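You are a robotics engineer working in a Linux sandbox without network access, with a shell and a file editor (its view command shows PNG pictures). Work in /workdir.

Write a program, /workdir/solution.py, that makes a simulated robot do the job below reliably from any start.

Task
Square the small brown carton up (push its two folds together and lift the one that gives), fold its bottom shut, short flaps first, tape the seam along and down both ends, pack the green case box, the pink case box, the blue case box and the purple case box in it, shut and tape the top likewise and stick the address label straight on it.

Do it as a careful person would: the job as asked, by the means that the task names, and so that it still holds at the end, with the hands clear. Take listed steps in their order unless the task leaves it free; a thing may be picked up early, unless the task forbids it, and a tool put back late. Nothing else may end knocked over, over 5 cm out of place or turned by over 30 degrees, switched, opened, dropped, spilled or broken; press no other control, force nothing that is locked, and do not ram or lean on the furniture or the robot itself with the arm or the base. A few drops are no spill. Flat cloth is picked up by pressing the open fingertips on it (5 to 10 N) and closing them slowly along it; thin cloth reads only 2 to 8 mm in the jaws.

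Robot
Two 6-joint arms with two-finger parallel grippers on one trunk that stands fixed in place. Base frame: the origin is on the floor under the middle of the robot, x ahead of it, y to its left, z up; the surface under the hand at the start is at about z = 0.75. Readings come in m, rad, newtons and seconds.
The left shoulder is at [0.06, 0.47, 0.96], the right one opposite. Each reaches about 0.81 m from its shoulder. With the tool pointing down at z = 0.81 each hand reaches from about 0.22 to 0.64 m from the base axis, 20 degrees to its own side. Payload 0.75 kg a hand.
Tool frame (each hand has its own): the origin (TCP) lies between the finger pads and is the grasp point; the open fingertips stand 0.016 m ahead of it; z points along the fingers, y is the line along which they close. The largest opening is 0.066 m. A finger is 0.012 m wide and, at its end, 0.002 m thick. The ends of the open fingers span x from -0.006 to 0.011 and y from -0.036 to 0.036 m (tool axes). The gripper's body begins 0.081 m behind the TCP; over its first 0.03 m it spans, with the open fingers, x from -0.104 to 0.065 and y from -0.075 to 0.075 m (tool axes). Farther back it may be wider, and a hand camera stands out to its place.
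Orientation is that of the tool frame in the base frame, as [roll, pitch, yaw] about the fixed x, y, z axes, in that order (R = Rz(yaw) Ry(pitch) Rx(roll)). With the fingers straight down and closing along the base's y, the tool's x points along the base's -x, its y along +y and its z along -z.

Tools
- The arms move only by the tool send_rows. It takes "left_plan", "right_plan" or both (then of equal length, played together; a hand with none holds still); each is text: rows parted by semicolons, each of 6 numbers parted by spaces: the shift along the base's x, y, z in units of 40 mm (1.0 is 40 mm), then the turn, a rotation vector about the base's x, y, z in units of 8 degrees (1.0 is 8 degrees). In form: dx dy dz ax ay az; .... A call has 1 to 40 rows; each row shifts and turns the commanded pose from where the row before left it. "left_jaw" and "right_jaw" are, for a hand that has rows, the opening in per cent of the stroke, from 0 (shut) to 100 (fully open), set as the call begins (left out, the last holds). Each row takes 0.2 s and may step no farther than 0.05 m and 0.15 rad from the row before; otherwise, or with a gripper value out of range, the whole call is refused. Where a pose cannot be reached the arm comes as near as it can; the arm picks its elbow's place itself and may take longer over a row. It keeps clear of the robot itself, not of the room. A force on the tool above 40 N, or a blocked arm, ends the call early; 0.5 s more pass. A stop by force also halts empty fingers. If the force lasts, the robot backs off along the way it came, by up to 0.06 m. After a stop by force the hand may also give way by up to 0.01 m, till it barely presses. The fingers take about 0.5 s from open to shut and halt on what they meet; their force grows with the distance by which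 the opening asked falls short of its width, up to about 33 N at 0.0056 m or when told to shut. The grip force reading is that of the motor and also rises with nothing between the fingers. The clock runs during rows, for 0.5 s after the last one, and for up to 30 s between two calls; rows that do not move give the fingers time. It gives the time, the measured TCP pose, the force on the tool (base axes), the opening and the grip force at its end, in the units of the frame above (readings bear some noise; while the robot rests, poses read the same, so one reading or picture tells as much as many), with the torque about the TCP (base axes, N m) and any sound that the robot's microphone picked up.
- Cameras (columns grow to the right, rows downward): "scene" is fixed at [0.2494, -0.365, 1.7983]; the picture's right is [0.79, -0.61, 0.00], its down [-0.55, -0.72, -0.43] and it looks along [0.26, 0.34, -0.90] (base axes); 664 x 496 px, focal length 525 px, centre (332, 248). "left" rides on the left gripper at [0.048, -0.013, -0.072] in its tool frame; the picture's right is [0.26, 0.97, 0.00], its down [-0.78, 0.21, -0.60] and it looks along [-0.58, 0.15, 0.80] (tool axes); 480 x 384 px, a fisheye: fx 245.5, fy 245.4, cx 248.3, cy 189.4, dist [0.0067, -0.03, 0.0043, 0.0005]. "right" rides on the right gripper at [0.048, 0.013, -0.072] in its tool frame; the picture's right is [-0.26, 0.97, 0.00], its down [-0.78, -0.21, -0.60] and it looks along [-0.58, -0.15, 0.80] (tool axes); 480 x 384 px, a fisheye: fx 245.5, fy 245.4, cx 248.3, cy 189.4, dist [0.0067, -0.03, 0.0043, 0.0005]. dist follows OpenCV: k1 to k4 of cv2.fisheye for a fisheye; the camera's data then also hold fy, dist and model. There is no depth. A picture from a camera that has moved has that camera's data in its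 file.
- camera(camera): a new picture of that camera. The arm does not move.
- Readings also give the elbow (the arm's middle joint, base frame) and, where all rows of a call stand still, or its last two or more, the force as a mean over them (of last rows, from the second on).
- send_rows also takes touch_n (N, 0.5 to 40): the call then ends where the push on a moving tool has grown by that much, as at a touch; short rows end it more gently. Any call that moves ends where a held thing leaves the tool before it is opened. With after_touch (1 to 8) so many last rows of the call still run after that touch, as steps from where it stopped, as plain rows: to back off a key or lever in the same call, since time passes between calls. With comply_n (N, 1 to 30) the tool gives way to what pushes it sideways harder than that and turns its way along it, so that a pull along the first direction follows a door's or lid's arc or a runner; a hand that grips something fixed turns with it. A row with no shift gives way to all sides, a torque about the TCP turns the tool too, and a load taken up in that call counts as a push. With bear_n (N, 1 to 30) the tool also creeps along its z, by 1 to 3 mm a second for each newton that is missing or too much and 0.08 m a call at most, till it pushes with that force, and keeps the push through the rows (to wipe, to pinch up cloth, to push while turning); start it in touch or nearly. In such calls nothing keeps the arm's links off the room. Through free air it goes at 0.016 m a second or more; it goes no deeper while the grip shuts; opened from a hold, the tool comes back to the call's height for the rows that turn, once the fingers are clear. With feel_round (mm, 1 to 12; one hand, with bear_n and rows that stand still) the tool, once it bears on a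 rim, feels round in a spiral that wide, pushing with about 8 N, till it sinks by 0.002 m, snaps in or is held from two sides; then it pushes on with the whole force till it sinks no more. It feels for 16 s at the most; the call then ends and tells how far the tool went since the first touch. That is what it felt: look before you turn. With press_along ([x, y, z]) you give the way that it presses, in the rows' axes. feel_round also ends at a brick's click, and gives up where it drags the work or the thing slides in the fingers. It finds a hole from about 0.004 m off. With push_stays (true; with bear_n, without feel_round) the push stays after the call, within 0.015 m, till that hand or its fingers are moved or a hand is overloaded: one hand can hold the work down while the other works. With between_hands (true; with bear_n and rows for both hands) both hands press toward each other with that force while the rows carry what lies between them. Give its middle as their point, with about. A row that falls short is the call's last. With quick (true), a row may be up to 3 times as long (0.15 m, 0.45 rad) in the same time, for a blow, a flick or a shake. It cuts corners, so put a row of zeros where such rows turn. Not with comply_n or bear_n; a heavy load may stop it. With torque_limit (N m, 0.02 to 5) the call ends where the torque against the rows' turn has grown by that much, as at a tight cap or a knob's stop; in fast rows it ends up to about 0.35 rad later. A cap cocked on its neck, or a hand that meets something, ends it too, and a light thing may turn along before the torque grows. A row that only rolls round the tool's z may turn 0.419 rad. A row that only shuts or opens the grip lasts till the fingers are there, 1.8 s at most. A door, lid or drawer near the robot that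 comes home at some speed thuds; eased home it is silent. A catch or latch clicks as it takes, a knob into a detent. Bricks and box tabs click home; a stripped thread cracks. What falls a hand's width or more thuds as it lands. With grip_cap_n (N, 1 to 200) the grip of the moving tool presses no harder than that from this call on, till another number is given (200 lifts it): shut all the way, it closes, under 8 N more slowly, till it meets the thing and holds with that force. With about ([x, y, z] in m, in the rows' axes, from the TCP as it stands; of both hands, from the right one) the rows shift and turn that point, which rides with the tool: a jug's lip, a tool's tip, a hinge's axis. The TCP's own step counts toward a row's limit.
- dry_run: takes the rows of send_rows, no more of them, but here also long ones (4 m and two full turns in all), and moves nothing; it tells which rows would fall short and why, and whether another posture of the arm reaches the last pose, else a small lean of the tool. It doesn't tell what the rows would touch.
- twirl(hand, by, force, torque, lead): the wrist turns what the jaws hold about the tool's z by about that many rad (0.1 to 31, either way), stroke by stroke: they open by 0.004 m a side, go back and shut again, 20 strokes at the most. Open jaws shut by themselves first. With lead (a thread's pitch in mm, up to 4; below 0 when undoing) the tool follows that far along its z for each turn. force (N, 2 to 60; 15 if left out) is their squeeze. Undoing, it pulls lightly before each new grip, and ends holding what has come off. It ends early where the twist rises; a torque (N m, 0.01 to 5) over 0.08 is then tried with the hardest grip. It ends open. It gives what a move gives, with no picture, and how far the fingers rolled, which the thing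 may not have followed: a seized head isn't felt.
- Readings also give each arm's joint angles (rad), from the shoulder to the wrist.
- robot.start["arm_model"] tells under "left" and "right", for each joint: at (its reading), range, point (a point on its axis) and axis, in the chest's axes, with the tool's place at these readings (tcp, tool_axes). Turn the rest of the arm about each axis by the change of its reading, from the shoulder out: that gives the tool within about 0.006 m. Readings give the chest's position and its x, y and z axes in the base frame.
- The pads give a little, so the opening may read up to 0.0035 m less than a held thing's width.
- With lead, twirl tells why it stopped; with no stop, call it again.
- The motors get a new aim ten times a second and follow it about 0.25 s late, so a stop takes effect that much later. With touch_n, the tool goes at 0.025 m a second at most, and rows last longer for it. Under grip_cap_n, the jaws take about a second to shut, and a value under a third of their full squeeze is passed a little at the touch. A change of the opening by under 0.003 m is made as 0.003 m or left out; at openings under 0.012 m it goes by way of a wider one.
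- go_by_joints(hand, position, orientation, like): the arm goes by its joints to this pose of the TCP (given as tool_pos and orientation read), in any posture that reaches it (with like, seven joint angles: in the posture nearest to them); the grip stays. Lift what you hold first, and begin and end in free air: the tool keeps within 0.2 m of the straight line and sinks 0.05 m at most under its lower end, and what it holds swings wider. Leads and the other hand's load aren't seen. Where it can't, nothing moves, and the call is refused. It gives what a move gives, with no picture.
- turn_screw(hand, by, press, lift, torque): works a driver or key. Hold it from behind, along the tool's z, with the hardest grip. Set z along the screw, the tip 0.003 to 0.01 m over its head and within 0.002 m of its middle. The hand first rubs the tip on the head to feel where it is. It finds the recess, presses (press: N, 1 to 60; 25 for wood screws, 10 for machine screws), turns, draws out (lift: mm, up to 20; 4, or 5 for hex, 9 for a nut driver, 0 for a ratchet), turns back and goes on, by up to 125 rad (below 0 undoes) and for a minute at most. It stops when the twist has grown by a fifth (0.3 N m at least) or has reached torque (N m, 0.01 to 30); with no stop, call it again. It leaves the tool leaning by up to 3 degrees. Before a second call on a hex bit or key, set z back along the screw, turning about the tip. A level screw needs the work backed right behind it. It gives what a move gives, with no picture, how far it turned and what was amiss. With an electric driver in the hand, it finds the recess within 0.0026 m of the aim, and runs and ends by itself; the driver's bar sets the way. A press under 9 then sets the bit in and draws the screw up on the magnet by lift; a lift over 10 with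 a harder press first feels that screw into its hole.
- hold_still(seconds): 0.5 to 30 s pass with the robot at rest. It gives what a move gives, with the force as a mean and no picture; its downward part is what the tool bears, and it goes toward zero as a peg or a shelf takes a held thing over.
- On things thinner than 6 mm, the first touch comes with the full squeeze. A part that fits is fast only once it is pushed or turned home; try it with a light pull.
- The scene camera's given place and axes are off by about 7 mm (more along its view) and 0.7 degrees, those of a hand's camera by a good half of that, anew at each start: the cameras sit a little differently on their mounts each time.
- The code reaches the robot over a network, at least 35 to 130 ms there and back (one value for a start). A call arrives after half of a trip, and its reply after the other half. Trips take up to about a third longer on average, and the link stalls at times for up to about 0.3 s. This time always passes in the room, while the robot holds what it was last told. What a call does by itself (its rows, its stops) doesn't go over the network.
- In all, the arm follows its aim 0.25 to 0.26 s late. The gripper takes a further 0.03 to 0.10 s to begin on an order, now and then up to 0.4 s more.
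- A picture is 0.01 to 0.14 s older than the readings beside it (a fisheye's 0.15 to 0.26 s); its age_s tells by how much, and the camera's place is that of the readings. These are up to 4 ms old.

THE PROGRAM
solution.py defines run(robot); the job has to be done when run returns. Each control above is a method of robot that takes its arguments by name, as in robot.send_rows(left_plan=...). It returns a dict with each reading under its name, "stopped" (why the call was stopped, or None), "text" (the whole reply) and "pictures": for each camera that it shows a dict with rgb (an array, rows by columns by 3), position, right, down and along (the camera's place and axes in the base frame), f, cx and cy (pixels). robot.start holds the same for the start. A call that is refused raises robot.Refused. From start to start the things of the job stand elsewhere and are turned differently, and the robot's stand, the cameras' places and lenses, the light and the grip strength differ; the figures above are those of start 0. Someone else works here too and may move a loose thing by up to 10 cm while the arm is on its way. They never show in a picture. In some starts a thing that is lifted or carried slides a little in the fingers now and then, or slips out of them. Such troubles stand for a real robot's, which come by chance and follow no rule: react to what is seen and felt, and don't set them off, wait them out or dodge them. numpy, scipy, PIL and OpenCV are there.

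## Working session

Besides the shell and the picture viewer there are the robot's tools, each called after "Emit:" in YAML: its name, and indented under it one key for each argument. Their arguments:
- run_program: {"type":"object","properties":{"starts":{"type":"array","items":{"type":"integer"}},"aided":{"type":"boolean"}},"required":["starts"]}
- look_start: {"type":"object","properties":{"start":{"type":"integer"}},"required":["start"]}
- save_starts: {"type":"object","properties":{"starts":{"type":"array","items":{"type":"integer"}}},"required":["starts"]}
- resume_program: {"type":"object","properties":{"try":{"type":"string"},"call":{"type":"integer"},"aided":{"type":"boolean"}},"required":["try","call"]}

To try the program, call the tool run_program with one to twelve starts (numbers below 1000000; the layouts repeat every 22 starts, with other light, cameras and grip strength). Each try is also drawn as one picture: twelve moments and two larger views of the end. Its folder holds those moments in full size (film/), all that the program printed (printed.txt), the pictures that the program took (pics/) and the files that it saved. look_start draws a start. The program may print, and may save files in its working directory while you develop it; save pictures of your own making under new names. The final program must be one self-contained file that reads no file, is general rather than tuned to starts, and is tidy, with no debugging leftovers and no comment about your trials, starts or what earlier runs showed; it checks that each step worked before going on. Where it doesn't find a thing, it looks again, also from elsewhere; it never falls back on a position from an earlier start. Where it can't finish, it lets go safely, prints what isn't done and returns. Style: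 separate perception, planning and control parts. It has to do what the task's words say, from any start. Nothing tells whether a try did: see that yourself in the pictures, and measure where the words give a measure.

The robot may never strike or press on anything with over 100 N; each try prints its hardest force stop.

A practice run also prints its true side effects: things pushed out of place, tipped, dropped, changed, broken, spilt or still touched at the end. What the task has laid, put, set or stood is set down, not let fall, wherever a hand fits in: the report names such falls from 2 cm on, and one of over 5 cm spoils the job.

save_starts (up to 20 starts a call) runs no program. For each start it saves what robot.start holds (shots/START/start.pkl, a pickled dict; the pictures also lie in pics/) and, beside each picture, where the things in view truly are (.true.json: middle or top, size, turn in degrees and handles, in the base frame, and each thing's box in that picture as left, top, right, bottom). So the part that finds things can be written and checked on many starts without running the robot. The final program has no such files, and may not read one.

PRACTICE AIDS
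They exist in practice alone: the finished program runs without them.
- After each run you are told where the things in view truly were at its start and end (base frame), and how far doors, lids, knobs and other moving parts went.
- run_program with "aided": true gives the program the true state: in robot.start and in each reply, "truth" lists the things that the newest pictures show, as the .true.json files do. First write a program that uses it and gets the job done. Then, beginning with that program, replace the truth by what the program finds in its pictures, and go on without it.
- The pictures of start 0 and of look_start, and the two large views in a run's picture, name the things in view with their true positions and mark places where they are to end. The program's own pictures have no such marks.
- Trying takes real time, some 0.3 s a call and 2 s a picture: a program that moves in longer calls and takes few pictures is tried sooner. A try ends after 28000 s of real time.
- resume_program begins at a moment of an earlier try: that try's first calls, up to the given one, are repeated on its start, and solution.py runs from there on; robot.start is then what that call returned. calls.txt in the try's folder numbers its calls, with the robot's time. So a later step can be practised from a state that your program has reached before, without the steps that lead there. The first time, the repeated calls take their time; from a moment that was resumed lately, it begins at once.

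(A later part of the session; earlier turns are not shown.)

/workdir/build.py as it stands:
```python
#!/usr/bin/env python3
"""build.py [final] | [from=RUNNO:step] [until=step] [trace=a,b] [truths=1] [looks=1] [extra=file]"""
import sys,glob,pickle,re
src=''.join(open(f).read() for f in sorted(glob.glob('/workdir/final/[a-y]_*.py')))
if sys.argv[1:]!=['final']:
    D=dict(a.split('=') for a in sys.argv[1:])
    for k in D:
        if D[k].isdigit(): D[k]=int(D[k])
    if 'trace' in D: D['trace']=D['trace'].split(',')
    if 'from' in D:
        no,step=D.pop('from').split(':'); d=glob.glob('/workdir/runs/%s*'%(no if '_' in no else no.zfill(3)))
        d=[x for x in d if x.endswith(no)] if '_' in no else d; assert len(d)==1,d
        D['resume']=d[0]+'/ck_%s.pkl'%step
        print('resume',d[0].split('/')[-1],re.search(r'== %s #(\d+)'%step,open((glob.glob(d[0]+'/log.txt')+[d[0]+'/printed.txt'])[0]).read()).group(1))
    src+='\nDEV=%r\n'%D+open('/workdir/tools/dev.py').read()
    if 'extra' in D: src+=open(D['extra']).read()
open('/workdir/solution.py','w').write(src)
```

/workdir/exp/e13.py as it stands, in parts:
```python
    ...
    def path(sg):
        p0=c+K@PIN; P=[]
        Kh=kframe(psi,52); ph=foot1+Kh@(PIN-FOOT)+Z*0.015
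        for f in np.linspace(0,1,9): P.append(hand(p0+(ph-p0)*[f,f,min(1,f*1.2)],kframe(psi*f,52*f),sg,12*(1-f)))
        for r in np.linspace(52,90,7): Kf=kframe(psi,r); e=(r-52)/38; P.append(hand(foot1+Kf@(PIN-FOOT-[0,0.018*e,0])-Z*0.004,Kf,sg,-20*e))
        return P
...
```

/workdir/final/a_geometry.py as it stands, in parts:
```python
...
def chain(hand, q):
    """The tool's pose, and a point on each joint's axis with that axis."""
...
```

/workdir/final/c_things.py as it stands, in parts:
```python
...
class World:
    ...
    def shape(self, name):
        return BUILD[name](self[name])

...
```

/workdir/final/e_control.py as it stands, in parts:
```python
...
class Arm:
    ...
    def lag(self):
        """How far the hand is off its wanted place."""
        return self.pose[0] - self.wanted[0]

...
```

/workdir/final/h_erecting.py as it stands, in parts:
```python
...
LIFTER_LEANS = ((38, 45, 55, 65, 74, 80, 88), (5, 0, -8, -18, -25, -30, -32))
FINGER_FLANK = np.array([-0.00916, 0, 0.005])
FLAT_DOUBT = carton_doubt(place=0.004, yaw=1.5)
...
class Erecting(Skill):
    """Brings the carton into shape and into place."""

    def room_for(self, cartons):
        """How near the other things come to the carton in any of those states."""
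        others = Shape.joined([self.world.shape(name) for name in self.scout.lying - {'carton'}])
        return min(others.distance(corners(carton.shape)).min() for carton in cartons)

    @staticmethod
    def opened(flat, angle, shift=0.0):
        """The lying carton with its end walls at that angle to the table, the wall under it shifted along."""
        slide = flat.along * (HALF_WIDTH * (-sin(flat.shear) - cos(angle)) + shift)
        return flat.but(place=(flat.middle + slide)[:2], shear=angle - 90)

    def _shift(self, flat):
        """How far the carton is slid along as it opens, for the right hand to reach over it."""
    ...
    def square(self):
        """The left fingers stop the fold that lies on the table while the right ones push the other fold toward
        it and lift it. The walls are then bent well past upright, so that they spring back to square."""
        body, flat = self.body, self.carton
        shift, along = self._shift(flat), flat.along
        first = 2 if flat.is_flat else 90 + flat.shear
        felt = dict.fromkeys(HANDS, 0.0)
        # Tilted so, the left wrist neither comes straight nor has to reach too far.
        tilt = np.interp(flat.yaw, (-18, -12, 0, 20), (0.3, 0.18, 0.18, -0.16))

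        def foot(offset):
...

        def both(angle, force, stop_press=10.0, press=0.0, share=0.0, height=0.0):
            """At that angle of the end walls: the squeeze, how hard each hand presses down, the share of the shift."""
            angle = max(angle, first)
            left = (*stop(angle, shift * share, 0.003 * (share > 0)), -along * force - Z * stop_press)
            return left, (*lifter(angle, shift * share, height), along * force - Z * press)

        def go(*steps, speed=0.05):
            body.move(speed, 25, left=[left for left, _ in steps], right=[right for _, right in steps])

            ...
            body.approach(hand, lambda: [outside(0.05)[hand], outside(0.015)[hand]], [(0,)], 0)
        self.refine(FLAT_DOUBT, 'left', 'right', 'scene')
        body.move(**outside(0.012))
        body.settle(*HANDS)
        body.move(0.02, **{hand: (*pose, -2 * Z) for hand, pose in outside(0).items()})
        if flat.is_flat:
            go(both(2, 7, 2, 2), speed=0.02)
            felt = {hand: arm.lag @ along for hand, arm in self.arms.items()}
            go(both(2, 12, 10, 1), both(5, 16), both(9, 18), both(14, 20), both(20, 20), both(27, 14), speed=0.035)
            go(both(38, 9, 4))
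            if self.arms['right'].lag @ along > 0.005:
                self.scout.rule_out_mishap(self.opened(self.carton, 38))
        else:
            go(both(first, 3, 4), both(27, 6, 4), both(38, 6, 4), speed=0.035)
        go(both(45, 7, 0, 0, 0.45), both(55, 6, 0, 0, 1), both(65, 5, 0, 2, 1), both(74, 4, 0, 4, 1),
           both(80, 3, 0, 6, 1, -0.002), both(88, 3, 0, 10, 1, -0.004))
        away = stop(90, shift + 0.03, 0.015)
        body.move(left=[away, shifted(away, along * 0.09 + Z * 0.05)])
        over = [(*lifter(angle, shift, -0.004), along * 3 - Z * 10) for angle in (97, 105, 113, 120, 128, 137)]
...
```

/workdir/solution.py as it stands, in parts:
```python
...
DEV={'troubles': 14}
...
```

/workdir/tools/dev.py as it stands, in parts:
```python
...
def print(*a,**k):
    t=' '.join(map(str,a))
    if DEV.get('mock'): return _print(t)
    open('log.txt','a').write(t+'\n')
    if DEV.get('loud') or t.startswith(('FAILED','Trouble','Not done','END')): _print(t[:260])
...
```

```bash
cd /workdir; cat tools/pc.py; sed -n 146,162p runs/136_start98/calls.txt; ls runs/136_start98/pics | sed -n 1,400p | tr '\n' ' ' | cut -c1-1500; ls runs/136_start98/film; cat final/y_job.py
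```

```text
"""pc.py RUN cols scale call... : pictures nearest to those call numbers -> view/a.png"""
import sys,glob,os,cv2,numpy as np
d=glob.glob('/workdir/runs/%s*'%sys.argv[1])[0]; cols=int(sys.argv[2]); sc=float(sys.argv[3])
cam=[int(l.split()[0]) for l in open(d+'/calls.txt') if l.split()[0].isdigit() and 'camera' in l]
pics=sorted([f for f in glob.glob(d+'/pics/*.png') if not os.path.basename(f).startswith('000')],key=lambda f:int(os.path.basename(f).split('_')[0]))
cam=cam[-len(pics):]; ims=[]
for n in sys.argv[4:]:
    k=int(np.argmin(np.abs(np.array(cam)-int(n)))); im=cv2.resize(cv2.imread(pics[k]),None,fx=sc,fy=sc,interpolation=cv2.INTER_AREA if sc<1 else cv2.INTER_CUBIC); cv2.putText(im,str(cam[k]),(4,14),0,.5,(0,0,255),1); ims.append(im)
h=max(i.shape[0] for i in ims); w=max(i.shape[1] for i in ims); ims=[np.pad(i,((0,h-i.shape[0]),(0,w-i.shape[1]),(0,0))) for i in ims]
ims+=[ims[0]*0]*(-len(ims)%cols); cv2.imwrite('/workdir/view/a.png',np.vstack([np.hstack(ims[i:i+cols]) for i in range(0,len(ims),cols)]))
146 247.8 s camera
147 252.3 s send_rows
148 256.0 s send_rows
149 256.1 s camera
150 256.5 s camera
151 257.1 s camera
152 258.9 s send_rows
153 259.8 s send_rows
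154 260.6 s send_rows
155 261.5 s send_rows
156 262.8 s send_rows
157 264.4 s send_rows
158 268.0 s send_rows
159 269.4 s send_rows
160 269.6 s camera
161 270.1 s camera
162 271.8 s send_rows
000_left.json 000_left.png 000_right.json 000_right.png 000_scene.json 000_scene.png 006_scene.json 006_scene.png 010_left.json 010_left.png 014_left.json 014_left.png 017_left.json 017_left.png 021_left.json 021_left.png 025_left.json 025_left.png 030_right.json 030_right.png 034_right.json 034_right.png 037_right.json 037_right.png 041_right.json 041_right.png 045_right.json 045_right.png 047_scene.json 047_scene.png 048_scene.json 048_scene.png 050_left.json 050_left.png 051_scene.json 051_scene.png 053_left.json 053_left.png 064_scene.json 064_scene.png 065_scene.json 065_scene.png 067_left.json 067_left.png 068_scene.json 068_scene.png 071_left.json 071_left.png 083_scene.json 083_scene.png 084_scene.json 084_scene.png 086_left.json 086_left.png 087_scene.json 087_scene.png 091_left.json 091_left.png 1002_scene.json 1002_scene.png 1004_right.json 1004_right.png 1024_scene.json 1024_scene.png 1025_scene.json 1025_scene.png 1026_scene.json 1026_scene.png 102_scene.json 102_scene.png 103_scene.json 103_scene.png 105_scene.json 105_scene.png 117_scene.json 117_scene.png 118_scene.json 118_scene.png 119_scene.json 119_scene.png 127_scene.json 127_scene.png 128_scene.json 128_scene.png 131_right.json 131_right.png 132_scene.json 132_scene.png 135_right.json 135_right.png 146_scene.json 146_scene.png 147_scene.json 147_scene.png 150_left.json 150_left.png 151_scene.json 151_scene.png 154_left.json 154_left.png 166_scene.json 166_scene.png 167_scene.json 167_scene.png 170_left.j
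00_0s.png
01_879s.png
02_1179s.png
03_1353s.png
04_1449s.png
05_1607s.png
06_1687s.png
07_1805s.png
08_1844s.png
09_1895s.png
10_1903s.png
11_1948s.png

# ======================================================================================
# The job
# ======================================================================================

MOST_TRIES = 10
# How far the short flaps are bent in; at the top the boxes are under them.
SHORT_BEND = {'bottom': 137, 'top': 124}


class Job:
    """Chooses each step from how things stand, so that a step that went wrong is simply chosen again."""

    def __init__(self, robot):
        self.world = World()
        self.body = Body(robot, self.world)
        self.scout = Scout(self.body)
        self.boxes, self.erecting, self.folding, self.taping, self.labelling = [
            kind(self.body, self.scout) for kind in (Boxes, Erecting, Folding, Taping, Labelling)]
        self.tries, self.upset = collections.Counter(), False

    def _opening(self, carton):
        if carton.shear > -9:
            return 'stand', self.erecting.stand_up
        if near := self.boxes.in_way(0.56):
            return 'clear ' + near[0], lambda: self.boxes.clear_away(near)
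        if carton.is_flat and self.tries['flat'] < 4 and self.erecting.better_place():
            return 'flat', self.erecting.place_flat
        if far := self.boxes.in_way():
            return 'clear ' + far[0], lambda: self.boxes.clear_away(far)
        return 'square', self.erecting.square

    def _at(self, station, name, step):
        """The step, unless the carton has first to be brought to the station."""
        if self.erecting.stands_at(station):
            return name, step
        return 'slide to ' + name, lambda: self.erecting.slide(station)

    def _closing(self, carton, end):
        if carton.upper[[LEFT, RIGHT]].min() < 60:
            return self._at(FOLDING_STATION, end + ' short', lambda: self.folding.short_flaps(SHORT_BEND[end]))
        if carton.upper[NEAR] < 26:
            return self._at(FOLDING_STATION, end + ' fork', self.folding.bend_near_flap)
        if carton.upper[[NEAR, FAR]].min() < 44:
            return self._at(FOLDING_STATION, end + ' long', self.folding.long_flaps)
        return self._at(TAPING_STATION, end + ' tape', lambda: self.taping.tape(end))

    def _on_carton(self):
        """The next step for the carton, or None."""
        carton, sealed = Carton(self.world['carton']), self.taping.sealed
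        if carton.roll:
            return ('flip', self.erecting.turn_over) if sealed else self._opening(carton)
        end = 'top' if carton.lower.min() > 45 else 'bottom'
        if astray := self.boxes.in_way():
            return 'clear ' + astray[0], lambda: self.boxes.clear_away(astray)
        for colour in COLOURS:
            if end == 'top' and colour not in self.boxes.packed:
                return self._at(PACKING_STATION, colour, lambda: self.boxes.pack(colour))
        if end not in self.taping.taped:
            return self._closing(carton, end)
        if end not in sealed:
            return end + ' inspect', lambda: self.taping.inspect(end)
        if end == 'bottom':
            return self._at(PACKING_STATION, 'flip', self.erecting.turn_over)
        if self.body.arms['left'].load is not None:
            return 'label', self.labelling.stick
        if not self.labelling.laid:
            return self._at(TAPING_STATION, 'peel', self.labelling.take)
        return ('label inspect', self.labelling.inspect) if self.labelling.skew is None else None

    def next_step(self):
        """The name and the action of what is to be done now, or None when nothing is left."""
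        if self.upset:
            return 'recover', self.recover
        if not self.scout.surveyed:
            return 'survey', self.scout.survey
        step = self._on_carton()
        needs_gun = step is not None and step[0] in ('bottom tape', 'top tape')
        if self.body.arms['right'].load is not None:
            return step if needs_gun and not self.taping.loose else ('gun back', self.taping.put_gun)
        return ('gun', self.taping.take_gun) if needs_gun or 'gun' in self.world.fallen else step

    def _hands_off(self):
        for hand in HANDS:
            self.boxes.back_off(hand)

    def recover(self):
        """Takes the hands off what they touch, and finds out how things stand."""
        self._hands_off()
        self.boxes.set_down_held()
        if self.scout.surveyed:
            self.scout.take_stock()
            self.boxes.look_inside()
            for name in sorted(self.scout.lying - set(self.world.things)):
                self.scout.search(name)
        self.upset, self.tries['recover'] = False, 0

    def attempt(self, name, step):
        self.tries[name] += 1
        try:
            step()
        except (Trouble, self.body.robot.Refused, ArithmeticError, LookupError, ValueError) as trouble:
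            print(f'Trouble at "{name}": {trouble}')
            self.upset = True

    def undone(self):
        skew = self.labelling.skew
        done = {'squaring the carton': 'carton' in self.world and Carton(self.world['carton']).shear > -9,
                **{f'shutting and taping the {end}': end in self.taping.sealed for end in ('bottom', 'top')},
                **{f'packing the {colour} box': colour in self.boxes.packed for colour in COLOURS},
                'putting the tape gun back': 'gun' in self.scout.lying - self.world.fallen,
                'sticking the label on straight': skew is not None and abs(skew) < MOST_SKEW}
        return [what for what, is_done in done.items() if not is_done]

    def leave(self):
        """Puts down whatever is still held, and takes the hands out of the way."""
        if self.upset:
            self.attempt('hands off', self._hands_off)
        self.attempt('box down', self.boxes.set_down_held)
        for arm in self.body.arms.values():
            if arm.load is not None and arm.load.name not in COLOURS:
                self.attempt('put back', self.taping.put_gun if arm.load.name == 'gun' else self.labelling.put_back)
            self.attempt('park', functools.partial(self.scout.park, arm.hand))

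    def work(self):
        while (step := self.next_step()) and self.tries[step[0]] < MOST_TRIES:
            self.attempt(*step)
        self.leave()
        print('Not done: ' + ', '.join(self.undone()) if self.undone() else 'The job is done.')


def run(robot):
    Job(robot).work()
```

```bash
cd /workdir; python3 - <<'E'
import cv2,numpy as np,glob
d='runs/136_start98/'
fs=sorted(glob.glob(d+'look*.jpg')); print([f[-7:-4] for f in fs][25:70])
ims=[cv2.imread(d+'look%s.jpg'%n) for n in ('149','150','151')]
ims=[cv2.resize(i,(640,496)) for i in ims if i is not None]
cv2.imwrite('/tmp/l.png',np.hstack(ims))
E
python3 tools/pc.py 136_start98 3 1 160 203 149; python3 - <<'E'
import cv2,numpy as np
a=cv2.imread('/tmp/l.png'); b=cv2.imread('/workdir/view/a.png'); b=cv2.resize(b,(a.shape[1],int(b.shape[0]*a.shape[1]/b.shape[1])))
cv2.imwrite('/workdir/view/a.png',np.vstack([a,b]))
E
```

```text
['099', '101', '108', '112', '113', '116', '126', '130', '131', '134', '145', '149', '150', '151', '173', '176', '179', '181', '189', '193', '194', '195', '216', '219', '222', '226', '227', '228', '252', '255', '258', '262', '263', '264', '288', '291', '294', '296', '304', '308', '309', '310', '326', '329', '330']
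```

View /workdir/view/a.png

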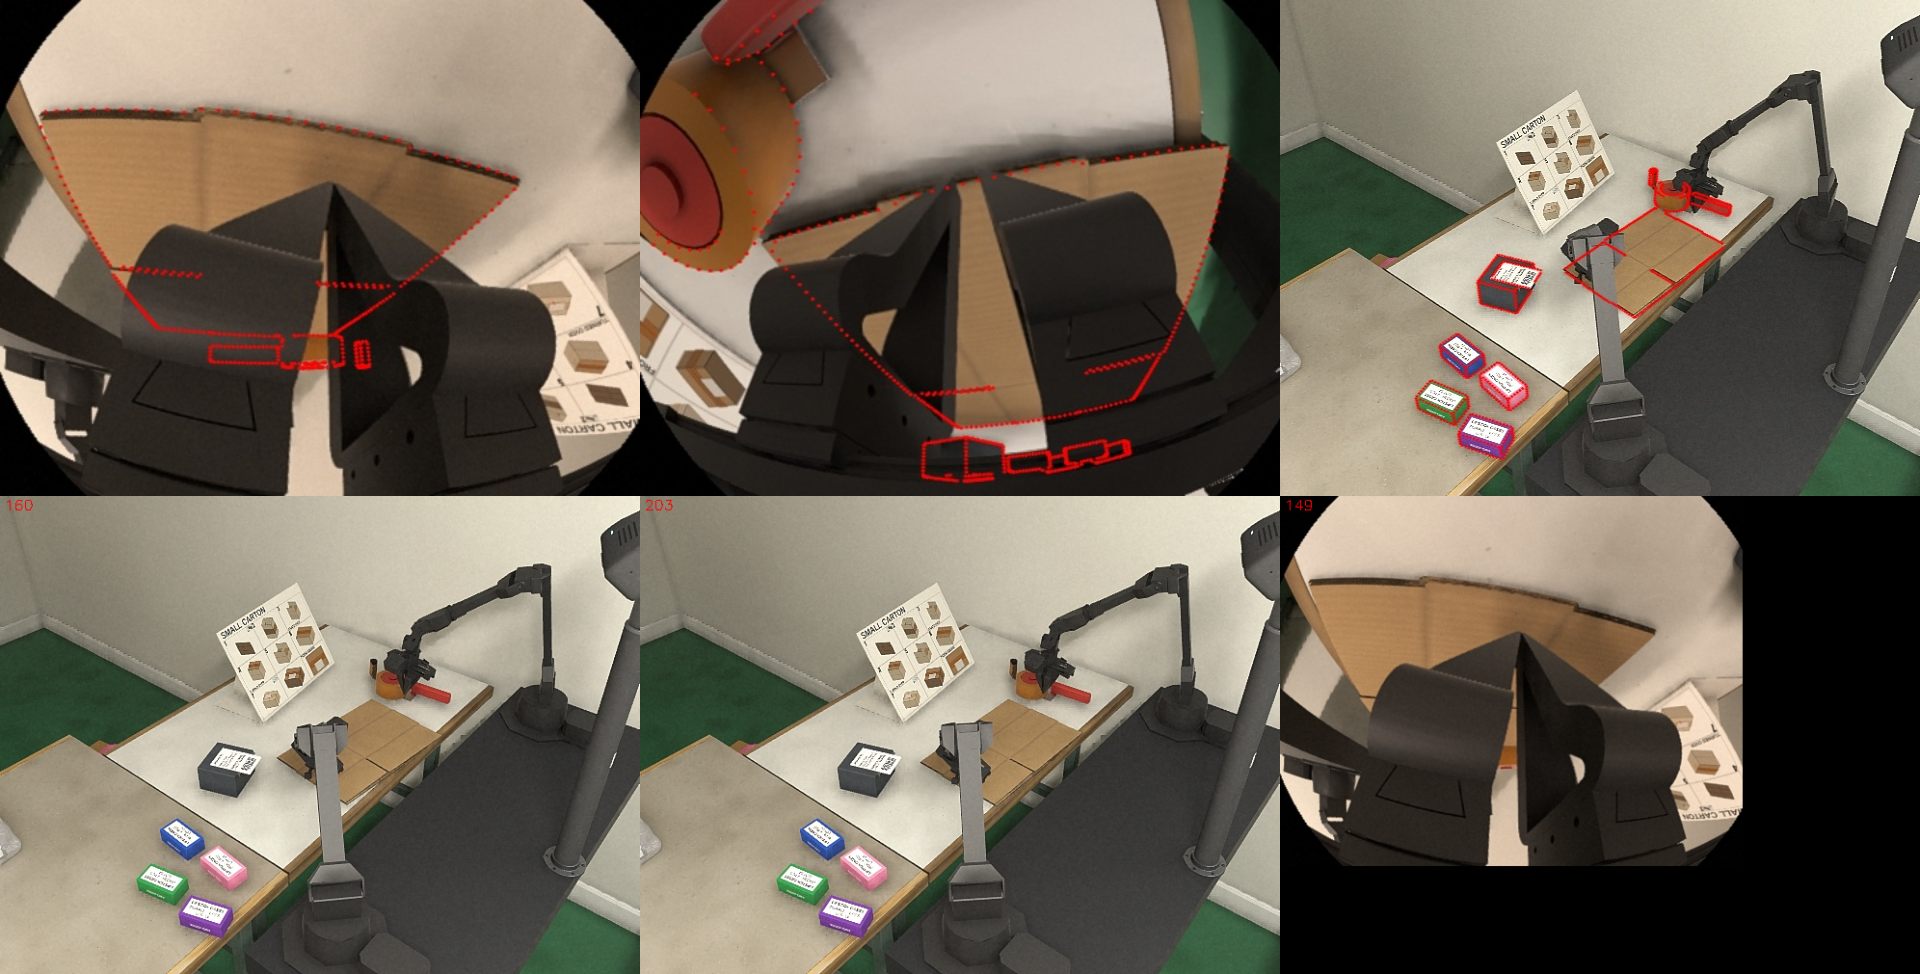

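```bash
cd /workdir; ./build.py from=136_start98:clear_purple2 until=square trace=square troubles=2
```

```text
resume 136_start98 146
```

Emit:
resume_program:
  try: "136_start98"
  call: 146
  aided: true

```text
start 98: the program ran to its end; ended at 309 s after 23 calls; force stops 0; side effects: none; picture: runs/137_start98/film.png
truly, at the start (base frame, m): green case box middle [0.376, 0.188, 0.769], turned -58.0 degrees; small brown carton inside top [0.45, -0.041, 0.838], turned -98.0 degrees; pink case box middle [0.411, 0.342, 0.769], turned 22.0 degrees; blue case box middle [0.493, 0.157, 0.769], turned -77.0 degrees; purple case box middle [0.672, -0.129, 0.769], turned 75.0 degrees; address label middle [0.607, 0.192, 0.825], turned -71.0 degrees; small brown carton front bottom flap middle [0.401, -0.034, 0.752], turned to 0.0 degrees (shut 90.0, open 0.0); small brown carton left bottom flap middle [0.409, 0.0, 0.759], turned to 0.0 degrees (shut 90.0, open 0.0); small brown carton back bottom flap middle [0.379, -0.203, 0.762], turned to 0.0 degrees (shut 90.0, open 0.0); small brown carton left wall middle [0.499, -0.012, 0.759], turned to 2.0 degrees (shut 90.0, open 0.0); small brown carton back wall middle [0.472, -0.215, 0.762], turned to 178.0 degrees (shut 90.0, open 0.0); small brown carton left top flap middle [0.588, -0.024, 0.759], turned to 0.0 degrees (shut 90.0, open 0.0); small brown carton front top flap middle [0.587, -0.059, 0.752], turned to 0.0 degrees (shut 90.0, open 0.0); small brown carton back top flap middle [0.565, -0.227, 0.762], turned to 0.0 degrees (shut 90.0, open 0.0); label feeder middle [0.631, 0.201, 0.787], turned -71.0 degrees
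truly, at the end (base frame, m): small brown carton middle [0.445, -0.06, 0.752], turned -96.0 degrees; green case box middle [0.478, 0.56, 0.769], turned 13.0 degrees; small brown carton inside top [0.401, -0.056, 0.838], turned -96.0 degrees; pink case box middle [0.406, 0.441, 0.769], turned -5.0 degrees; blue case box middle [0.549, 0.439, 0.769], turned -3.0 degrees; purple case box middle [0.337, 0.56, 0.769], turned -161.0 degrees; address label middle [0.607, 0.192, 0.825], turned -71.0 degrees
truly, parts that move: small brown carton front bottom flap turns from 90 (shut) to 0 (open) degrees: 0 at the start, 0 to 0 on the way, 0 at the end; small brown carton left bottom flap turns from 90 (shut) to 0 (open) degrees: 0 at the start, 0 to 0.3 on the way, 0.3 at the end; small brown carton back bottom flap turns from 90 (shut) to 0 (open) degrees: 0 at the start, 0 to 0.4 on the way, 0.4 at the end; small brown carton left wall turns from 90 (shut) to 0 (open) degrees: 2 at the start, 2 to 2.1 on the way, 2 at the end; small brown carton back wall turns from 90 (shut) to 0 (open) degrees: 178 at the start, 177.9 to 178 on the way, 178 at the end; small brown carton left top flap turns from 90 (shut) to 0 (open) degrees: 0 at the start, 0 to 0.2 on the way, 0.2 at the end; small brown carton front top flap turns from 90 (shut) to 0 (open) degrees: 0 at the start, 0 to 0 on the way, 0 at the end; small brown carton back top flap turns from 90 (shut) to 0 (open) degrees: 0 at the start, 0 to 0.4 on the way, 0.4 at the end
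Trouble at "square": the carton has not come out as it should
```

```bash
cd /workdir; cut -c1-200 runs/137_start98/log.txt
```

```text
   #152 square:2074 |L tip 445 60 762 e(0 -2 0) F(2 -1 2) g0.4 |R tip 408 -378 761 e(1 -1 0) F(3 0 4) g0.4
   #155 square:2075s |L tip 445 62 761 e(0 0 -1) F(-3 2 4) g0.4 |R tip 406 -377 760 e(-1 0 -1) F(2 0 3) g0.4
   #156 square:2076 |L tip 447 61 750 e(1 0 0) F(0 -1 6) g0.4 |R tip 406 -377 752 e(0 0 3) F(-1 -2 17) g0.5
   #157 go:2066 |L tip 442 46 753 e(-2 -7 3) F(-6 7 2) g0.4 |R tip 406 -371 752 e(0 -2 3) F(-11 -12 15) g0.0
   #158 go:2066 |L tip 444 41 756 e(0 -5 6) F(-1 10 17) g0.2 |R tip 408 -358 821 e(-1 -5 1) F(-2 -20 -4) g0.0
   #159 go:2066 |L tip 448 39 764 e(4 -7 14) F(-3 6 -1) g0.2 |R tip 409 -332 849 e(-1 4 1) F(-1 -5 -6) g0.0
   #160 go:2066 |L tip 439 -25 764 e(1 -6 11) F(1 -2 5) g0.2 |R tip 412 -276 906 e(-5 3 -11) F(-8 -8 -1) g0.0
   #161 square:2089 |L tip 451 99 817 e(2 0 2) F(8 -5 -4) g0.4 |R tip 413 -275 907 e(-5 4 -10) F(-6 -7 0) g0.0
   #163 square:2091 |L tip 450 100 820 e(1 1 5) F(4 -3 -3) g0.4 |R tip 423 -147 851 e(-6 3 -12) F(-5 -7 1) g0.0
   #164 square:2093 |L tip 451 101 820 e(2 1 5) F(3 -2 -4) g0.4 |R tip 416 -287 924 e(0 1 -1) F(9 8 1) g0.0
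   #165 square:2094 |L tip 451 101 821 e(2 1 6) F(3 -1 -4) g0.4 |R tip 412 -328 972 e(-1 1 -3) F(0 0 -6) g0.0
   recognised 1 1 [  0.43  -0.15   0.    -5.73 -90.   -87.89   0.     0.     0.     0.  ]
   at #168 rule_out_mishap:1555 < verify:1561 < square:2095
   #168 
    est [ 428 -138  838] yaw -4.9 roll -90 sh 0.0 up [0 0 0 0]
    tru front [0.445, -0.06, 0.752] yaw -6.0 tilt 0 
Trouble at "square": the carton has not come out as it should
== square #169 t308
```

```bash
cd /workdir; python3 - <<'E'
import sys; sys.path.insert(0,'tools'); from ed import *
sub('h','''    """Brings the carton into shape and into place."""

''','''    """Brings the carton into shape and into place."""

    def __init__(self, body, scout):
        super().__init__(body, scout)
        self.squeezes = itertools.chain((20, 25), itertools.cycle((29, 26)))

''')
sub('h','''            go(both(2, 12, 10, 1), both(5, 16), both(9, 18), both(14, 20), both(20, 20), both(27, 14), speed=0.035)
            go(both(38, 9, 4))
            if self.arms['right'].lag @ along > 0.005:''','''            most = next(self.squeezes)
            go(both(2, 12, 10, 1), both(5, most - 4), both(9, most - 2), both(14, most), both(20, most), both(27, 14),
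               speed=0.035)
            go(both(38, 9, 4))
            if self.arms['right'].lag @ along > 0.005 or self.arms['left'].lag[2] > 0.007:''')
sub('h','''it and lift it. The walls are then bent well past upright, so that they spring back to square."""''','''it and lift it, the harder the oftener it has not given. The walls are then bent well past upright, so that
        they spring back to square."""''')
sub('h',"self.squeezes = itertools.chain((20, 25), itertools.cycle((29, 26)))","self.squeezes = [20, 25, 29]")
sub('h',"most = next(self.squeezes)","most, self.squeeze = self.squeeze, min(self.squeeze + 4, MOST_SQUEEZE)")
sub('h',"self.squeezes = [20, 25, 29]","self.squeeze = FIRST_SQUEEZE")
sub('h',"FINGER_FLANK =","FIRST_SQUEEZE, MOST_SQUEEZE = 21, 29\nFINGER_FLANK =")
E
cat > exp/sq.py <<'E'
def dev_setup(job):
    job.erecting.squeeze=DEV['sq']
E
./build.py from=136_start98:clear_purple2 until=square trace=square troubles=2 extra=exp/sq.py sq=25
```

```text
resume 136_start98 146
```

Emit:
resume_program:
  try: "136_start98"
  call: 146
  aided: true

```text
start 98: the program ran to its end; ended at 270 s after 15 calls; force stops 0; side effects: none; picture: runs/138_start98/film.png
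truly, at the start (base frame, m): green case box middle [0.376, 0.188, 0.769], turned -58.0 degrees; small brown carton inside top [0.45, -0.041, 0.838], turned -98.0 degrees; pink case box middle [0.411, 0.342, 0.769], turned 22.0 degrees; blue case box middle [0.493, 0.157, 0.769], turned -77.0 degrees; purple case box middle [0.672, -0.129, 0.769], turned 75.0 degrees; address label middle [0.607, 0.192, 0.825], turned -71.0 degrees; small brown carton front bottom flap middle [0.401, -0.034, 0.752], turned to 0.0 degrees (shut 90.0, open 0.0); small brown carton left bottom flap middle [0.409, 0.0, 0.759], turned to 0.0 degrees (shut 90.0, open 0.0); small brown carton back bottom flap middle [0.379, -0.203, 0.762], turned to 0.0 degrees (shut 90.0, open 0.0); small brown carton left wall middle [0.499, -0.012, 0.759], turned to 2.0 degrees (shut 90.0, open 0.0); small brown carton back wall middle [0.472, -0.215, 0.762], turned to 178.0 degrees (shut 90.0, open 0.0); small brown carton left top flap middle [0.588, -0.024, 0.759], turned to 0.0 degrees (shut 90.0, open 0.0); small brown carton front top flap middle [0.587, -0.059, 0.752], turned to 0.0 degrees (shut 90.0, open 0.0); small brown carton back top flap middle [0.565, -0.227, 0.762], turned to 0.0 degrees (shut 90.0, open 0.0); label feeder middle [0.631, 0.201, 0.787], turned -71.0 degrees
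truly, at the end (base frame, m): small brown carton middle [0.453, -0.045, 0.752], turned -97.0 degrees; green case box middle [0.478, 0.56, 0.769], turned 13.0 degrees; small brown carton inside top [0.408, -0.04, 0.838], turned -97.0 degrees; pink case box middle [0.406, 0.441, 0.769], turned -5.0 degrees; blue case box middle [0.549, 0.439, 0.769], turned -3.0 degrees; purple case box middle [0.337, 0.56, 0.769], turned -161.0 degrees; address label middle [0.607, 0.192, 0.825], turned -71.0 degrees; small brown carton left wall middle [0.457, -0.01, 0.759], turned to 2.0 degrees (shut 90.0, open 0.0); small brown carton left bottom flap middle [0.368, 0.001, 0.758], turned to 0.2 degrees (shut 90.0, open 0.0); small brown carton front bottom flap middle [0.36, -0.034, 0.752], turned to 0.0 degrees (shut 90.0, open 0.0); small brown carton left top flap middle [0.546, -0.021, 0.759], turned to 0.1 degrees (shut 90.0, open 0.0); small brown carton right wall middle [0.428, -0.249, 0.755], turned to 2.0 degrees (shut 90.0, open 0.0); small brown carton front top flap middle [0.546, -0.057, 0.752], turned to 0.0 degrees (shut 90.0, open 0.0); small brown carton back wall middle [0.432, -0.214, 0.762], turned to 178.0 degrees (shut 90.0, open 0.0); small brown carton right bottom flap middle [0.338, -0.238, 0.755], turned to -0.1 degrees (shut 90.0, open 0.0); small brown carton right top flap middle [0.517, -0.26, 0.755], turned to -0.1 degrees (shut 90.0, open 0.0)
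truly, parts that move: small brown carton front bottom flap turns from 90 (shut) to 0 (open) degrees: 0 at the start, 0 to 0 on the way, 0 at the end; small brown carton left bottom flap turns from 90 (shut) to 0 (open) degrees: 0 at the start, 0 to 0.3 on the way, 0.2 at the end; small brown carton back bottom flap turns from 90 (shut) to 0 (open) degrees: 0 at the start, 0 to 0 on the way, 0 at the end; small brown carton left wall turns from 90 (shut) to 0 (open) degrees: 2 at the start, 2 to 2 on the way, 2 at the end; small brown carton back wall turns from 90 (shut) to 0 (open) degrees: 178 at the start, 178 to 178 on the way, 178 at the end; small brown carton left top flap turns from 90 (shut) to 0 (open) degrees: 0 at the start, 0 to 0.1 on the way, 0.1 at the end; small brown carton front top flap turns from 90 (shut) to 0 (open) degrees: 0 at the start, 0 to 0 on the way, 0 at the end; small brown carton back top flap turns from 90 (shut) to 0 (open) degrees: 0 at the start, 0 to 0 on the way, 0 at the end
Trouble at "square": the carton has not come out as it should
```

```bash
cd /workdir; cut -c1-200 runs/138_start98/log.txt
```

```text
   #152 square:2080 |L tip 445 60 763 e(0 -2 1) F(2 -2 3) g0.4 |R tip 407 -379 761 e(1 -2 0) F(3 0 4) g0.4
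   #155 square:2081s |L tip 445 63 760 e(-1 1 -2) F(-3 1 3) g0.4 |R tip 405 -377 760 e(-1 0 -1) F(4 0 -6) g0.4
   #156 square:2082 |L tip 445 63 750 e(0 1 0) F(-9 9 8) g0.4 |R tip 406 -376 752 e(-1 1 3) F(-2 -2 13) g0.5
   #157 go:2072 |L tip 442 47 752 e(-2 -7 2) F(-8 8 3) g0.4 |R tip 407 -371 752 e(0 -2 3) F(-10 -11 11) g0.0
   #158 go:2072 |L tip 425 20 758 e(-19 -27 8) F(-4 -2 13) g0.4 |R tip 408 -336 823 e(-1 17 3) F(-1 -1 -7) g0.0
   #159 go:2072 |L tip 438 33 759 e(-6 -13 9) F(-1 -1 -1) g0.4 |R tip 410 -325 850 e(0 10 2) F(-2 -1 -6) g0.0
   recognised 2 1 [  0.44  -0.13   0.    -6.8  -90.   -87.76   0.     0.     0.     0.  ]
   at #160 rule_out_mishap:1555 < square:2091
   #160  |L tip 438 33 759 e(-6 -13 9) F(-1 -1 -1) g0.4 |R tip 410 -325 850 e(0 10 2) F(-2 -1 -6) g0.0
    est [ 426 -157  756] yaw -4.9 roll -90 sh -88.0 up [0 0 0 0]
    tru [ 442 -129  756] yaw -7.0 t [ 0.99 -0.12 -0.  ] th [2.0] bot 0 0 -0 ? top 0 0 -0 ?
Trouble at "square": the carton has not come out as it should
== square #161 t269
```

```bash
cd /workdir; for f in $(grep -l " go:" runs/*/log.txt runs/*/printed.txt 2>/dev/null | tail -8); do echo $f; grep " go:" $f | head -3 | cut -c1-140; done
```

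```text
runs/126_start101/log.txt
   at #157 point:1255 < move:1340 < go:2064 < square:2084
runs/137_start98/log.txt
   #157 go:2066 |L tip 442 46 753 e(-2 -7 3) F(-6 7 2) g0.4 |R tip 406 -371 752 e(0 -2 3) F(-11 -12 15) g0.0
   #158 go:2066 |L tip 444 41 756 e(0 -5 6) F(-1 10 17) g0.2 |R tip 408 -358 821 e(-1 -5 1) F(-2 -20 -4) g0.0
   #159 go:2066 |L tip 448 39 764 e(4 -7 14) F(-3 6 -1) g0.2 |R tip 409 -332 849 e(-1 4 1) F(-1 -5 -6) g0.0
runs/138_start98/log.txt
   #157 go:2072 |L tip 442 47 752 e(-2 -7 2) F(-8 8 3) g0.4 |R tip 407 -371 752 e(0 -2 3) F(-10 -11 11) g0.0
   #158 go:2072 |L tip 425 20 758 e(-19 -27 8) F(-4 -2 13) g0.4 |R tip 408 -336 823 e(-1 17 3) F(-1 -1 -7) g0.0
   #159 go:2072 |L tip 438 33 759 e(-6 -13 9) F(-1 -1 -1) g0.4 |R tip 410 -325 850 e(0 10 2) F(-2 -1 -6) g0.0
runs/057_start1/printed.txt
   #112 go:1486 |L tip 420 32 757 e(-16 -21 7) F(1 -6 12) g0.0 |R tip 422 -340 821 e(-1 17 5) F(-2 -2 -5) g0.0
   #113 go:1486 |L tip 426 43 753 e(-10 -10 3) F(7 -7 -4) g0.0 |R tip 424 -327 853 e(0 10 4) F(-1 -1 -5) g0.0
   #114 go:1486 |L tip 433 -17 763 e(-1 -8 10) F(2 -2 8) g0.0 |R tip 424 -275 900 e(-4 2 -10) F(-6 -8 -1) g0.0
runs/058_start1/printed.txt
   #112 go:1487 |L tip 433 45 750 e(-4 -4 0) F(-6 10 5) g0.0 |R tip 425 -373 750 e(2 3 1) F(-8 -7 6) g0.0
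   #114 go:1487 |L tip 433 43 751 e(-4 -2 1) F(-12 24 22) g0.0 |R tip 425 -371 749 e(2 2 0) F(-4 -13 -5) g0.0
   #116 go:1487 |L tip 432 43 751 e(-5 -2 1) F(-7 22 2) g0.0 |R tip 425 -370 760 e(3 2 2) F(-2 -15 -6) g0.0
runs/062_start1/printed.txt
   #157 go:1630 |L tip 427 44 751 e(-6 -7 1) F(-8 10 2) g0.0 |R tip 420 -376 750 e(-1 -3 1) F(-8 -9 11) g0.0
   #159 go:1630 |L tip 429 43 751 e(-4 -1 1) F(-2 13 18) g0.0 |R tip 422 -354 824 e(0 3 3) F(-2 -13 -3) g0.0
   #161 go:1630 |L tip 430 43 751 e(-3 -1 1) F(2 3 -4) g0.0 |R tip 422 -338 850 e(-1 2 2) F(-1 -6 -3) g0.0
runs/104_start13/printed.txt
   #152 go:1931 |L tip 384 43 753 e(-3 -7 3) F(-5 6 5) g0.0 |R tip 458 -377 749 e(-1 -8 0) F(-4 -16 18) g0.0
   #154 go:1931 |L tip 385 39 753 e(-4 -4 3) F(-5 11 14) g0.0 |R tip 458 -352 825 e(0 6 5) F(0 -11 -2) g0.0
   #156 go:1931 |L tip 385 39 754 e(-4 -4 4) F(1 -1 -3) g0.0 |R tip 456 -336 850 e(0 5 3) F(8 -3 -1) g0.0
runs/126_start101/printed.txt
   at #157 point:1255 < move:1340 < go:2064 < square:2084
```

```bash
cd /workdir; python3 - <<'E'
import sys; sys.path.insert(0,'tools'); from ed import *
sub('h',"            most, self.squeeze","            go(both(2, 1, 6, 2), both(2, 1, 12, 2))\n            most, self.squeeze")
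sub('h',"go(both(2, 12, 10, 1), both(5, most - 4)","go(both(2, 12, 12, 1), both(5, most - 4)")
sub('h',"def both(angle, force, stop_press=10.0,","def both(angle, force, stop_press=12.0,")
E
./build.py from=136_start98:clear_purple2 until=square trace=square troubles=2 extra=exp/sq.py sq=20
```

```text
resume 136_start98 146
```

Emit:
resume_program:
  try: "136_start98"
  call: 146

```text
start 98: the program ran to its end; ended at 311 s after 25 calls; force stops 0; side effects: none; picture: runs/139_start98/film.png
truly, at the start (base frame, m): green case box middle [0.376, 0.188, 0.769], turned -58.0 degrees; small brown carton inside top [0.45, -0.041, 0.838], turned -98.0 degrees; pink case box middle [0.411, 0.342, 0.769], turned 22.0 degrees; blue case box middle [0.493, 0.157, 0.769], turned -77.0 degrees; purple case box middle [0.672, -0.129, 0.769], turned 75.0 degrees; address label middle [0.607, 0.192, 0.825], turned -71.0 degrees; small brown carton front bottom flap middle [0.401, -0.034, 0.752], turned to 0.0 degrees (shut 90.0, open 0.0); small brown carton left bottom flap middle [0.409, 0.0, 0.759], turned to 0.0 degrees (shut 90.0, open 0.0); small brown carton back bottom flap middle [0.379, -0.203, 0.762], turned to 0.0 degrees (shut 90.0, open 0.0); small brown carton left wall middle [0.499, -0.012, 0.759], turned to 2.0 degrees (shut 90.0, open 0.0); small brown carton back wall middle [0.472, -0.215, 0.762], turned to 178.0 degrees (shut 90.0, open 0.0); small brown carton left top flap middle [0.588, -0.024, 0.759], turned to 0.0 degrees (shut 90.0, open 0.0); small brown carton front top flap middle [0.587, -0.059, 0.752], turned to 0.0 degrees (shut 90.0, open 0.0); small brown carton back top flap middle [0.565, -0.227, 0.762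], turned to 0.0 degrees (shut 90.0, open 0.0); label feeder middle [0.631, 0.201, 0.787], turned -71.0 degrees
truly, at the end (base frame, m): small brown carton middle [0.434, -0.137, 0.752], turned -95.0 degrees; green case box middle [0.478, 0.56, 0.769], turned 13.0 degrees; pink case box middle [0.406, 0.441, 0.769], turned -5.0 degrees; blue case box middle [0.549, 0.439, 0.769], turned -3.0 degrees; purple case box middle [0.337, 0.56, 0.769], turned -161.0 degrees; address label middle [0.607, 0.192, 0.825], turned -71.0 degrees; small brown carton right bottom flap middle [0.333, -0.247, 0.838], turned to -0.0 degrees (shut 90.0, open 0.0); small brown carton right wall middle [0.423, -0.255, 0.839], turned to 92.4 degrees (shut 90.0, open 0.0)
truly, parts that move: small brown carton front bottom flap turns from 90 (shut) to 0 (open) degrees: 0 at the start, 0 to 0.3 on the way, 0.3 at the end; small brown carton left bottom flap turns from 90 (shut) to 0 (open) degrees: 0 at the start, 0 to 0.3 on the way, 0.3 at the end; small brown carton back bottom flap turns from 90 (shut) to 0 (open) degrees: 0 at the start, 0 to 0 on the way, 0 at the end; small brown carton left wall turns from 90 (shut) to 0 (open) degrees: 2 at the start, 2 to 135 on the way, 92.4 at the end; small brown carton back wall turns from 90 (shut) to 0 (open) degrees: 178 at the start, 45 to 178 on the way, 87.6 at the end; small brown carton left top flap turns from 90 (shut) to 0 (open) degrees: 0 at the start, 0 to 0 on the way, 0 at the end; small brown carton front top flap turns from 90 (shut) to 0 (open) degrees: 0 at the start, 0 to 0 on the way, 0 at the end; small brown carton back top flap turns from 90 (shut) to 0 (open) degrees: 0 at the start, 0 to 0 on the way, 0 at the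 end
```

```bash
cd /workdir; cut -c1-200 runs/139_start98/log.txt
```

```text
   #152 square:2080 |L tip 445 59 763 e(0 -2 1) F(3 -2 3) g0.4 |R tip 407 -379 761 e(1 -1 0) F(3 0 4) g0.4
   #155 square:2081s |L tip 446 62 761 e(0 1 -1) F(2 -4 -4) g0.4 |R tip 408 -377 762 e(2 0 1) F(9 1 -5) g0.4
   #156 square:2082 |L tip 445 63 750 e(0 1 0) F(-3 3 7) g0.5 |R tip 408 -377 752 e(2 0 3) F(-2 -3 12) g0.5
   #157 go:2072 |L tip 443 47 751 e(-2 -6 1) F(-8 10 4) g0.4 |R tip 411 -368 753 e(4 1 3) F(-9 -9 7) g0.5
   #158 go:2072 |L tip 446 48 750 e(1 0 0) F(2 0 15) g0.0 |R tip 410 -368 752 e(3 0 3) F(-8 -4 7) g0.5
   #159 go:2072 |L tip 446 48 749 e(1 1 -1) F(1 13 17) g0.0 |R tip 414 -348 826 e(5 2 6) F(-2 -15 -1) g0.4
   #160 go:2072 |L tip 447 49 750 e(3 2 0) F(-1 10 -4) g0.0 |R tip 416 -330 853 e(5 2 5) F(-2 -11 -1) g0.5
   #161 go:2072 |L tip 438 -20 755 e(0 -2 2) F(1 -1 1) g0.2 |R tip 423 -275 923 e(5 0 6) F(-4 -9 13) g0.0
   #162 square:2098 |L tip 452 100 817 e(3 -1 2) F(7 -6 -5) g0.4 |R tip 424 -274 923 e(6 2 6) F(-4 -6 13) g0.0
   #164 square:2100 |L tip 451 102 819 e(2 1 4) F(4 -3 -4) g0.4 |R tip 435 -146 874 e(5 0 11) F(1 -1 22) g0.2
   #165 square:2102 |L tip 452 102 820 e(2 1 5) F(3 -2 -4) g0.4 |R tip 421 -284 926 e(4 1 1) F(10 7 0) g0.4
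   #166 square:2103 |L tip 452 102 820 e(2 1 5) F(4 -2 -4) g0.4 |R tip 416 -323 974 e(2 1 -1) F(-1 1 -5) g0.4
    est [ 429 -138  839] yaw -5.0 roll -90 sh 3.0 up [ 0  0 -1  0]
== square #171 t310
```

```bash
cd /workdir; python3 - <<'E'
import sys; sys.path.insert(0,'tools'); from ed import *
sub('h',"FIRST_SQUEEZE, MOST_SQUEEZE = 21, 29","FIRST_SQUEEZE, MOST_SQUEEZE = 20, 28")
E
sed -n 135,209p final/d_planning.py; cat tools/mock2.py | head -120
```

```text
        for pose in dense[1:]:
            q = nearest(hand, pose, run[-1])
            if q is None or np.abs(q - run[-1]).max() > 0.9:
                break
            run.append(q)
        else:
            yield run


def choose(room, make, options, now, least=0.004, roomy=0.02, laziness=0.06):
    """Each option is a cost and the arguments from which `make` makes poses. Gives the arguments of the
    best one that the arm can follow in the clear, the joint angles with which it begins, and its whole cost."""
    hand = room.hand
    runs = [(cost + 2 * max(strain(hand, q) for q in run) + laziness * np.abs(run[0] - now).sum(), run, arguments)
            for cost, *arguments in options for run in postures(hand, make(*arguments))]
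    best, result = np.inf, None
    for cost, run, arguments in sorted(runs, key=lambda r: r[0]):
        if cost >= best:
            break
        clearance = min(room.clearance(q) for q in run)
        cost += 2 * max(0, 1 - (clearance - least) / roomy) ** 2
        if clearance >= least and cost < best:
            best, result = cost, (arguments, run[0], cost)
    if result is None:
        raise NoRoom(f'the {hand} hand has no room for the next move')
    return result


def free_way(room, start, goal, margin=0.025):
    """Joint angles to pass on the way from start to goal. Near either end less than the margin will do."""
    hand, rng = room.hand, np.random.default_rng(0)
    ends = [(fk(hand, q), min(margin, room.clearance(q))) for q in (start, goal)]

    def clear(a, b):
        count = math.ceil(max((np.abs(b - a) * [6, 6, 5, 2, 2, 1.5]).max() / 0.2, 1))
        for q in np.linspace(a, b, count + 1)[rng.permutation(count + 1)]:
            at = fk(hand, q)[0]
            if room.clearance(q) < min([margin] + [c + 0.2 * norm(at - pose[0]) for pose, c in ends]) - 0.002:
                return False
        return True

    stops = [start, goal]
    for (pose, _), q in zip(ends, (start, goal)):
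        for back, up in ((0, 0.025), (0, 0.07), (0.06, 0), (0.05, 0.14), (0.12, 0.04)):
            stops.append(nearest(hand, shifted(pose, Z * up - pose[1][:, 2] * back), q))
    stops = stops[:2] + [q for q in stops[2:] if q is not None and stretch(hand, fk(hand, q)) < REACH]
    for extra in (0, 25, 60):
        for _ in range(extra):
            q = start + (goal - start) * rng.random() + rng.normal(size=6) * [0.35, 0.35, 0.35, 0.3, 0.4, 0.3]
            q = np.clip(q - [0, 0.25, 0.1, 0, 0, 0], JOINT_MIN + 0.1, JOINT_MAX - 0.1)
            if room.clearance(q) > margin and stretch(hand, fk(hand, q)) < 0.58:
                stops.append(q)
        length = cdist(stops, stops, 'minkowski', w=[4, 4, 3, 1, 1, 0.4])
        queue, done = [(length[0, 1], 0.0, (0,))], set()
        while queue:
            _, gone, way = heapq.heappop(queue)
            if way[-1] in done or (len(way) > 1 and not clear(stops[way[-2]], stops[way[-1]])):
                continue
            if way[-1] == 1:
                return [stops[i] for i in way[1:]]
            done.add(way[-1])
            for i in set(range(len(stops))) - done:
                further = gone + length[way[-1], i] + 0.1
                heapq.heappush(queue, (further + length[i, 1], further, way + (i,)))
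    raise NoRoom(f'the {hand} arm finds no free way')


def looking(hand, target, distance, bearing, elevation, roll=0):
    """The pose from which the hand's camera sees the target clear of the fingers, from that bearing."""
    sight = unit([-0.33, 0.09 * SIDE[hand], 0.94])
    towards = pointing(-rz(bearing) @ X, elevation, roll)
    axes = towards @ frame(sight, Y).T
    return target - towards[:, 2] * distance - axes @ [0.048, -0.013 * SIDE[hand], -0.072], axes


"""mock2.py starts(a-b,c) [until] : kinematic dry run of final/"""
import sys,glob,pickle,io,contextlib,time,os
os.environ['OMP_NUM_THREADS']=os.environ['OPENBLAS_NUM_THREADS']='1'
def one(s):
    G={'__name__':'m'}; exec(open('/workdir/tools/F.py').read(),G); N=G['true_numbers'](G['truth'](s))
    src=''.join(open(f).read() for f in sorted(glob.glob('/workdir/final/[a-y]_*.py')))
    D={'mock':1,'heard':0,'keep':0,'until':sys.argv[2] if len(sys.argv)>2 else None,'trace':sys.argv[3].split(',') if len(sys.argv)>3 else None}
    exec(compile(src+'\nDEV=%r\n'%D+open('/workdir/tools/dev.py').read()+open('/workdir/tools/mock_hooks.py').read(),'sol','exec'),G)
    out=io.StringIO(); t=time.time()
    with contextlib.redirect_stdout(out): G['mock'](pickle.load(open('/workdir/shots/%d/start.pkl'%s,'rb')),N)
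    return '%2d (%.0fs) %s'%(s,time.time()-t,out.getvalue().strip())
if __name__=='__main__':
    S=[]
    for p in sys.argv[1].split(','): a=p.split('-'); S+=range(int(a[0]),int(a[-1])+1)
    from multiprocessing import Pool
    with Pool(min(len(S),os.cpu_count())) as P:
        import re; seen={}
        for o in P.imap(one,S):
            head,_,rest=o.rpartition('\n') if '\n' in o else (o[:9],'',o[9:])
            notes=[n for n in rest.split(' ',2)[-1].split('; ') if n and abs(seen.get(n.rsplit(' ',1)[0],99)-float(n.rsplit(' ',1)[1]))>3] if rest.count(' ')>2 and 'reach' in rest else []
            seen.update({n.rsplit(' ',1)[0]:float(n.rsplit(' ',1)[1]) for n in notes})
            if 'FAILED' in head or notes or len(sys.argv)>3: print(head.replace('has no room for the next move','')[:400 if len(sys.argv)<4 else None],'; '.join(notes))
```

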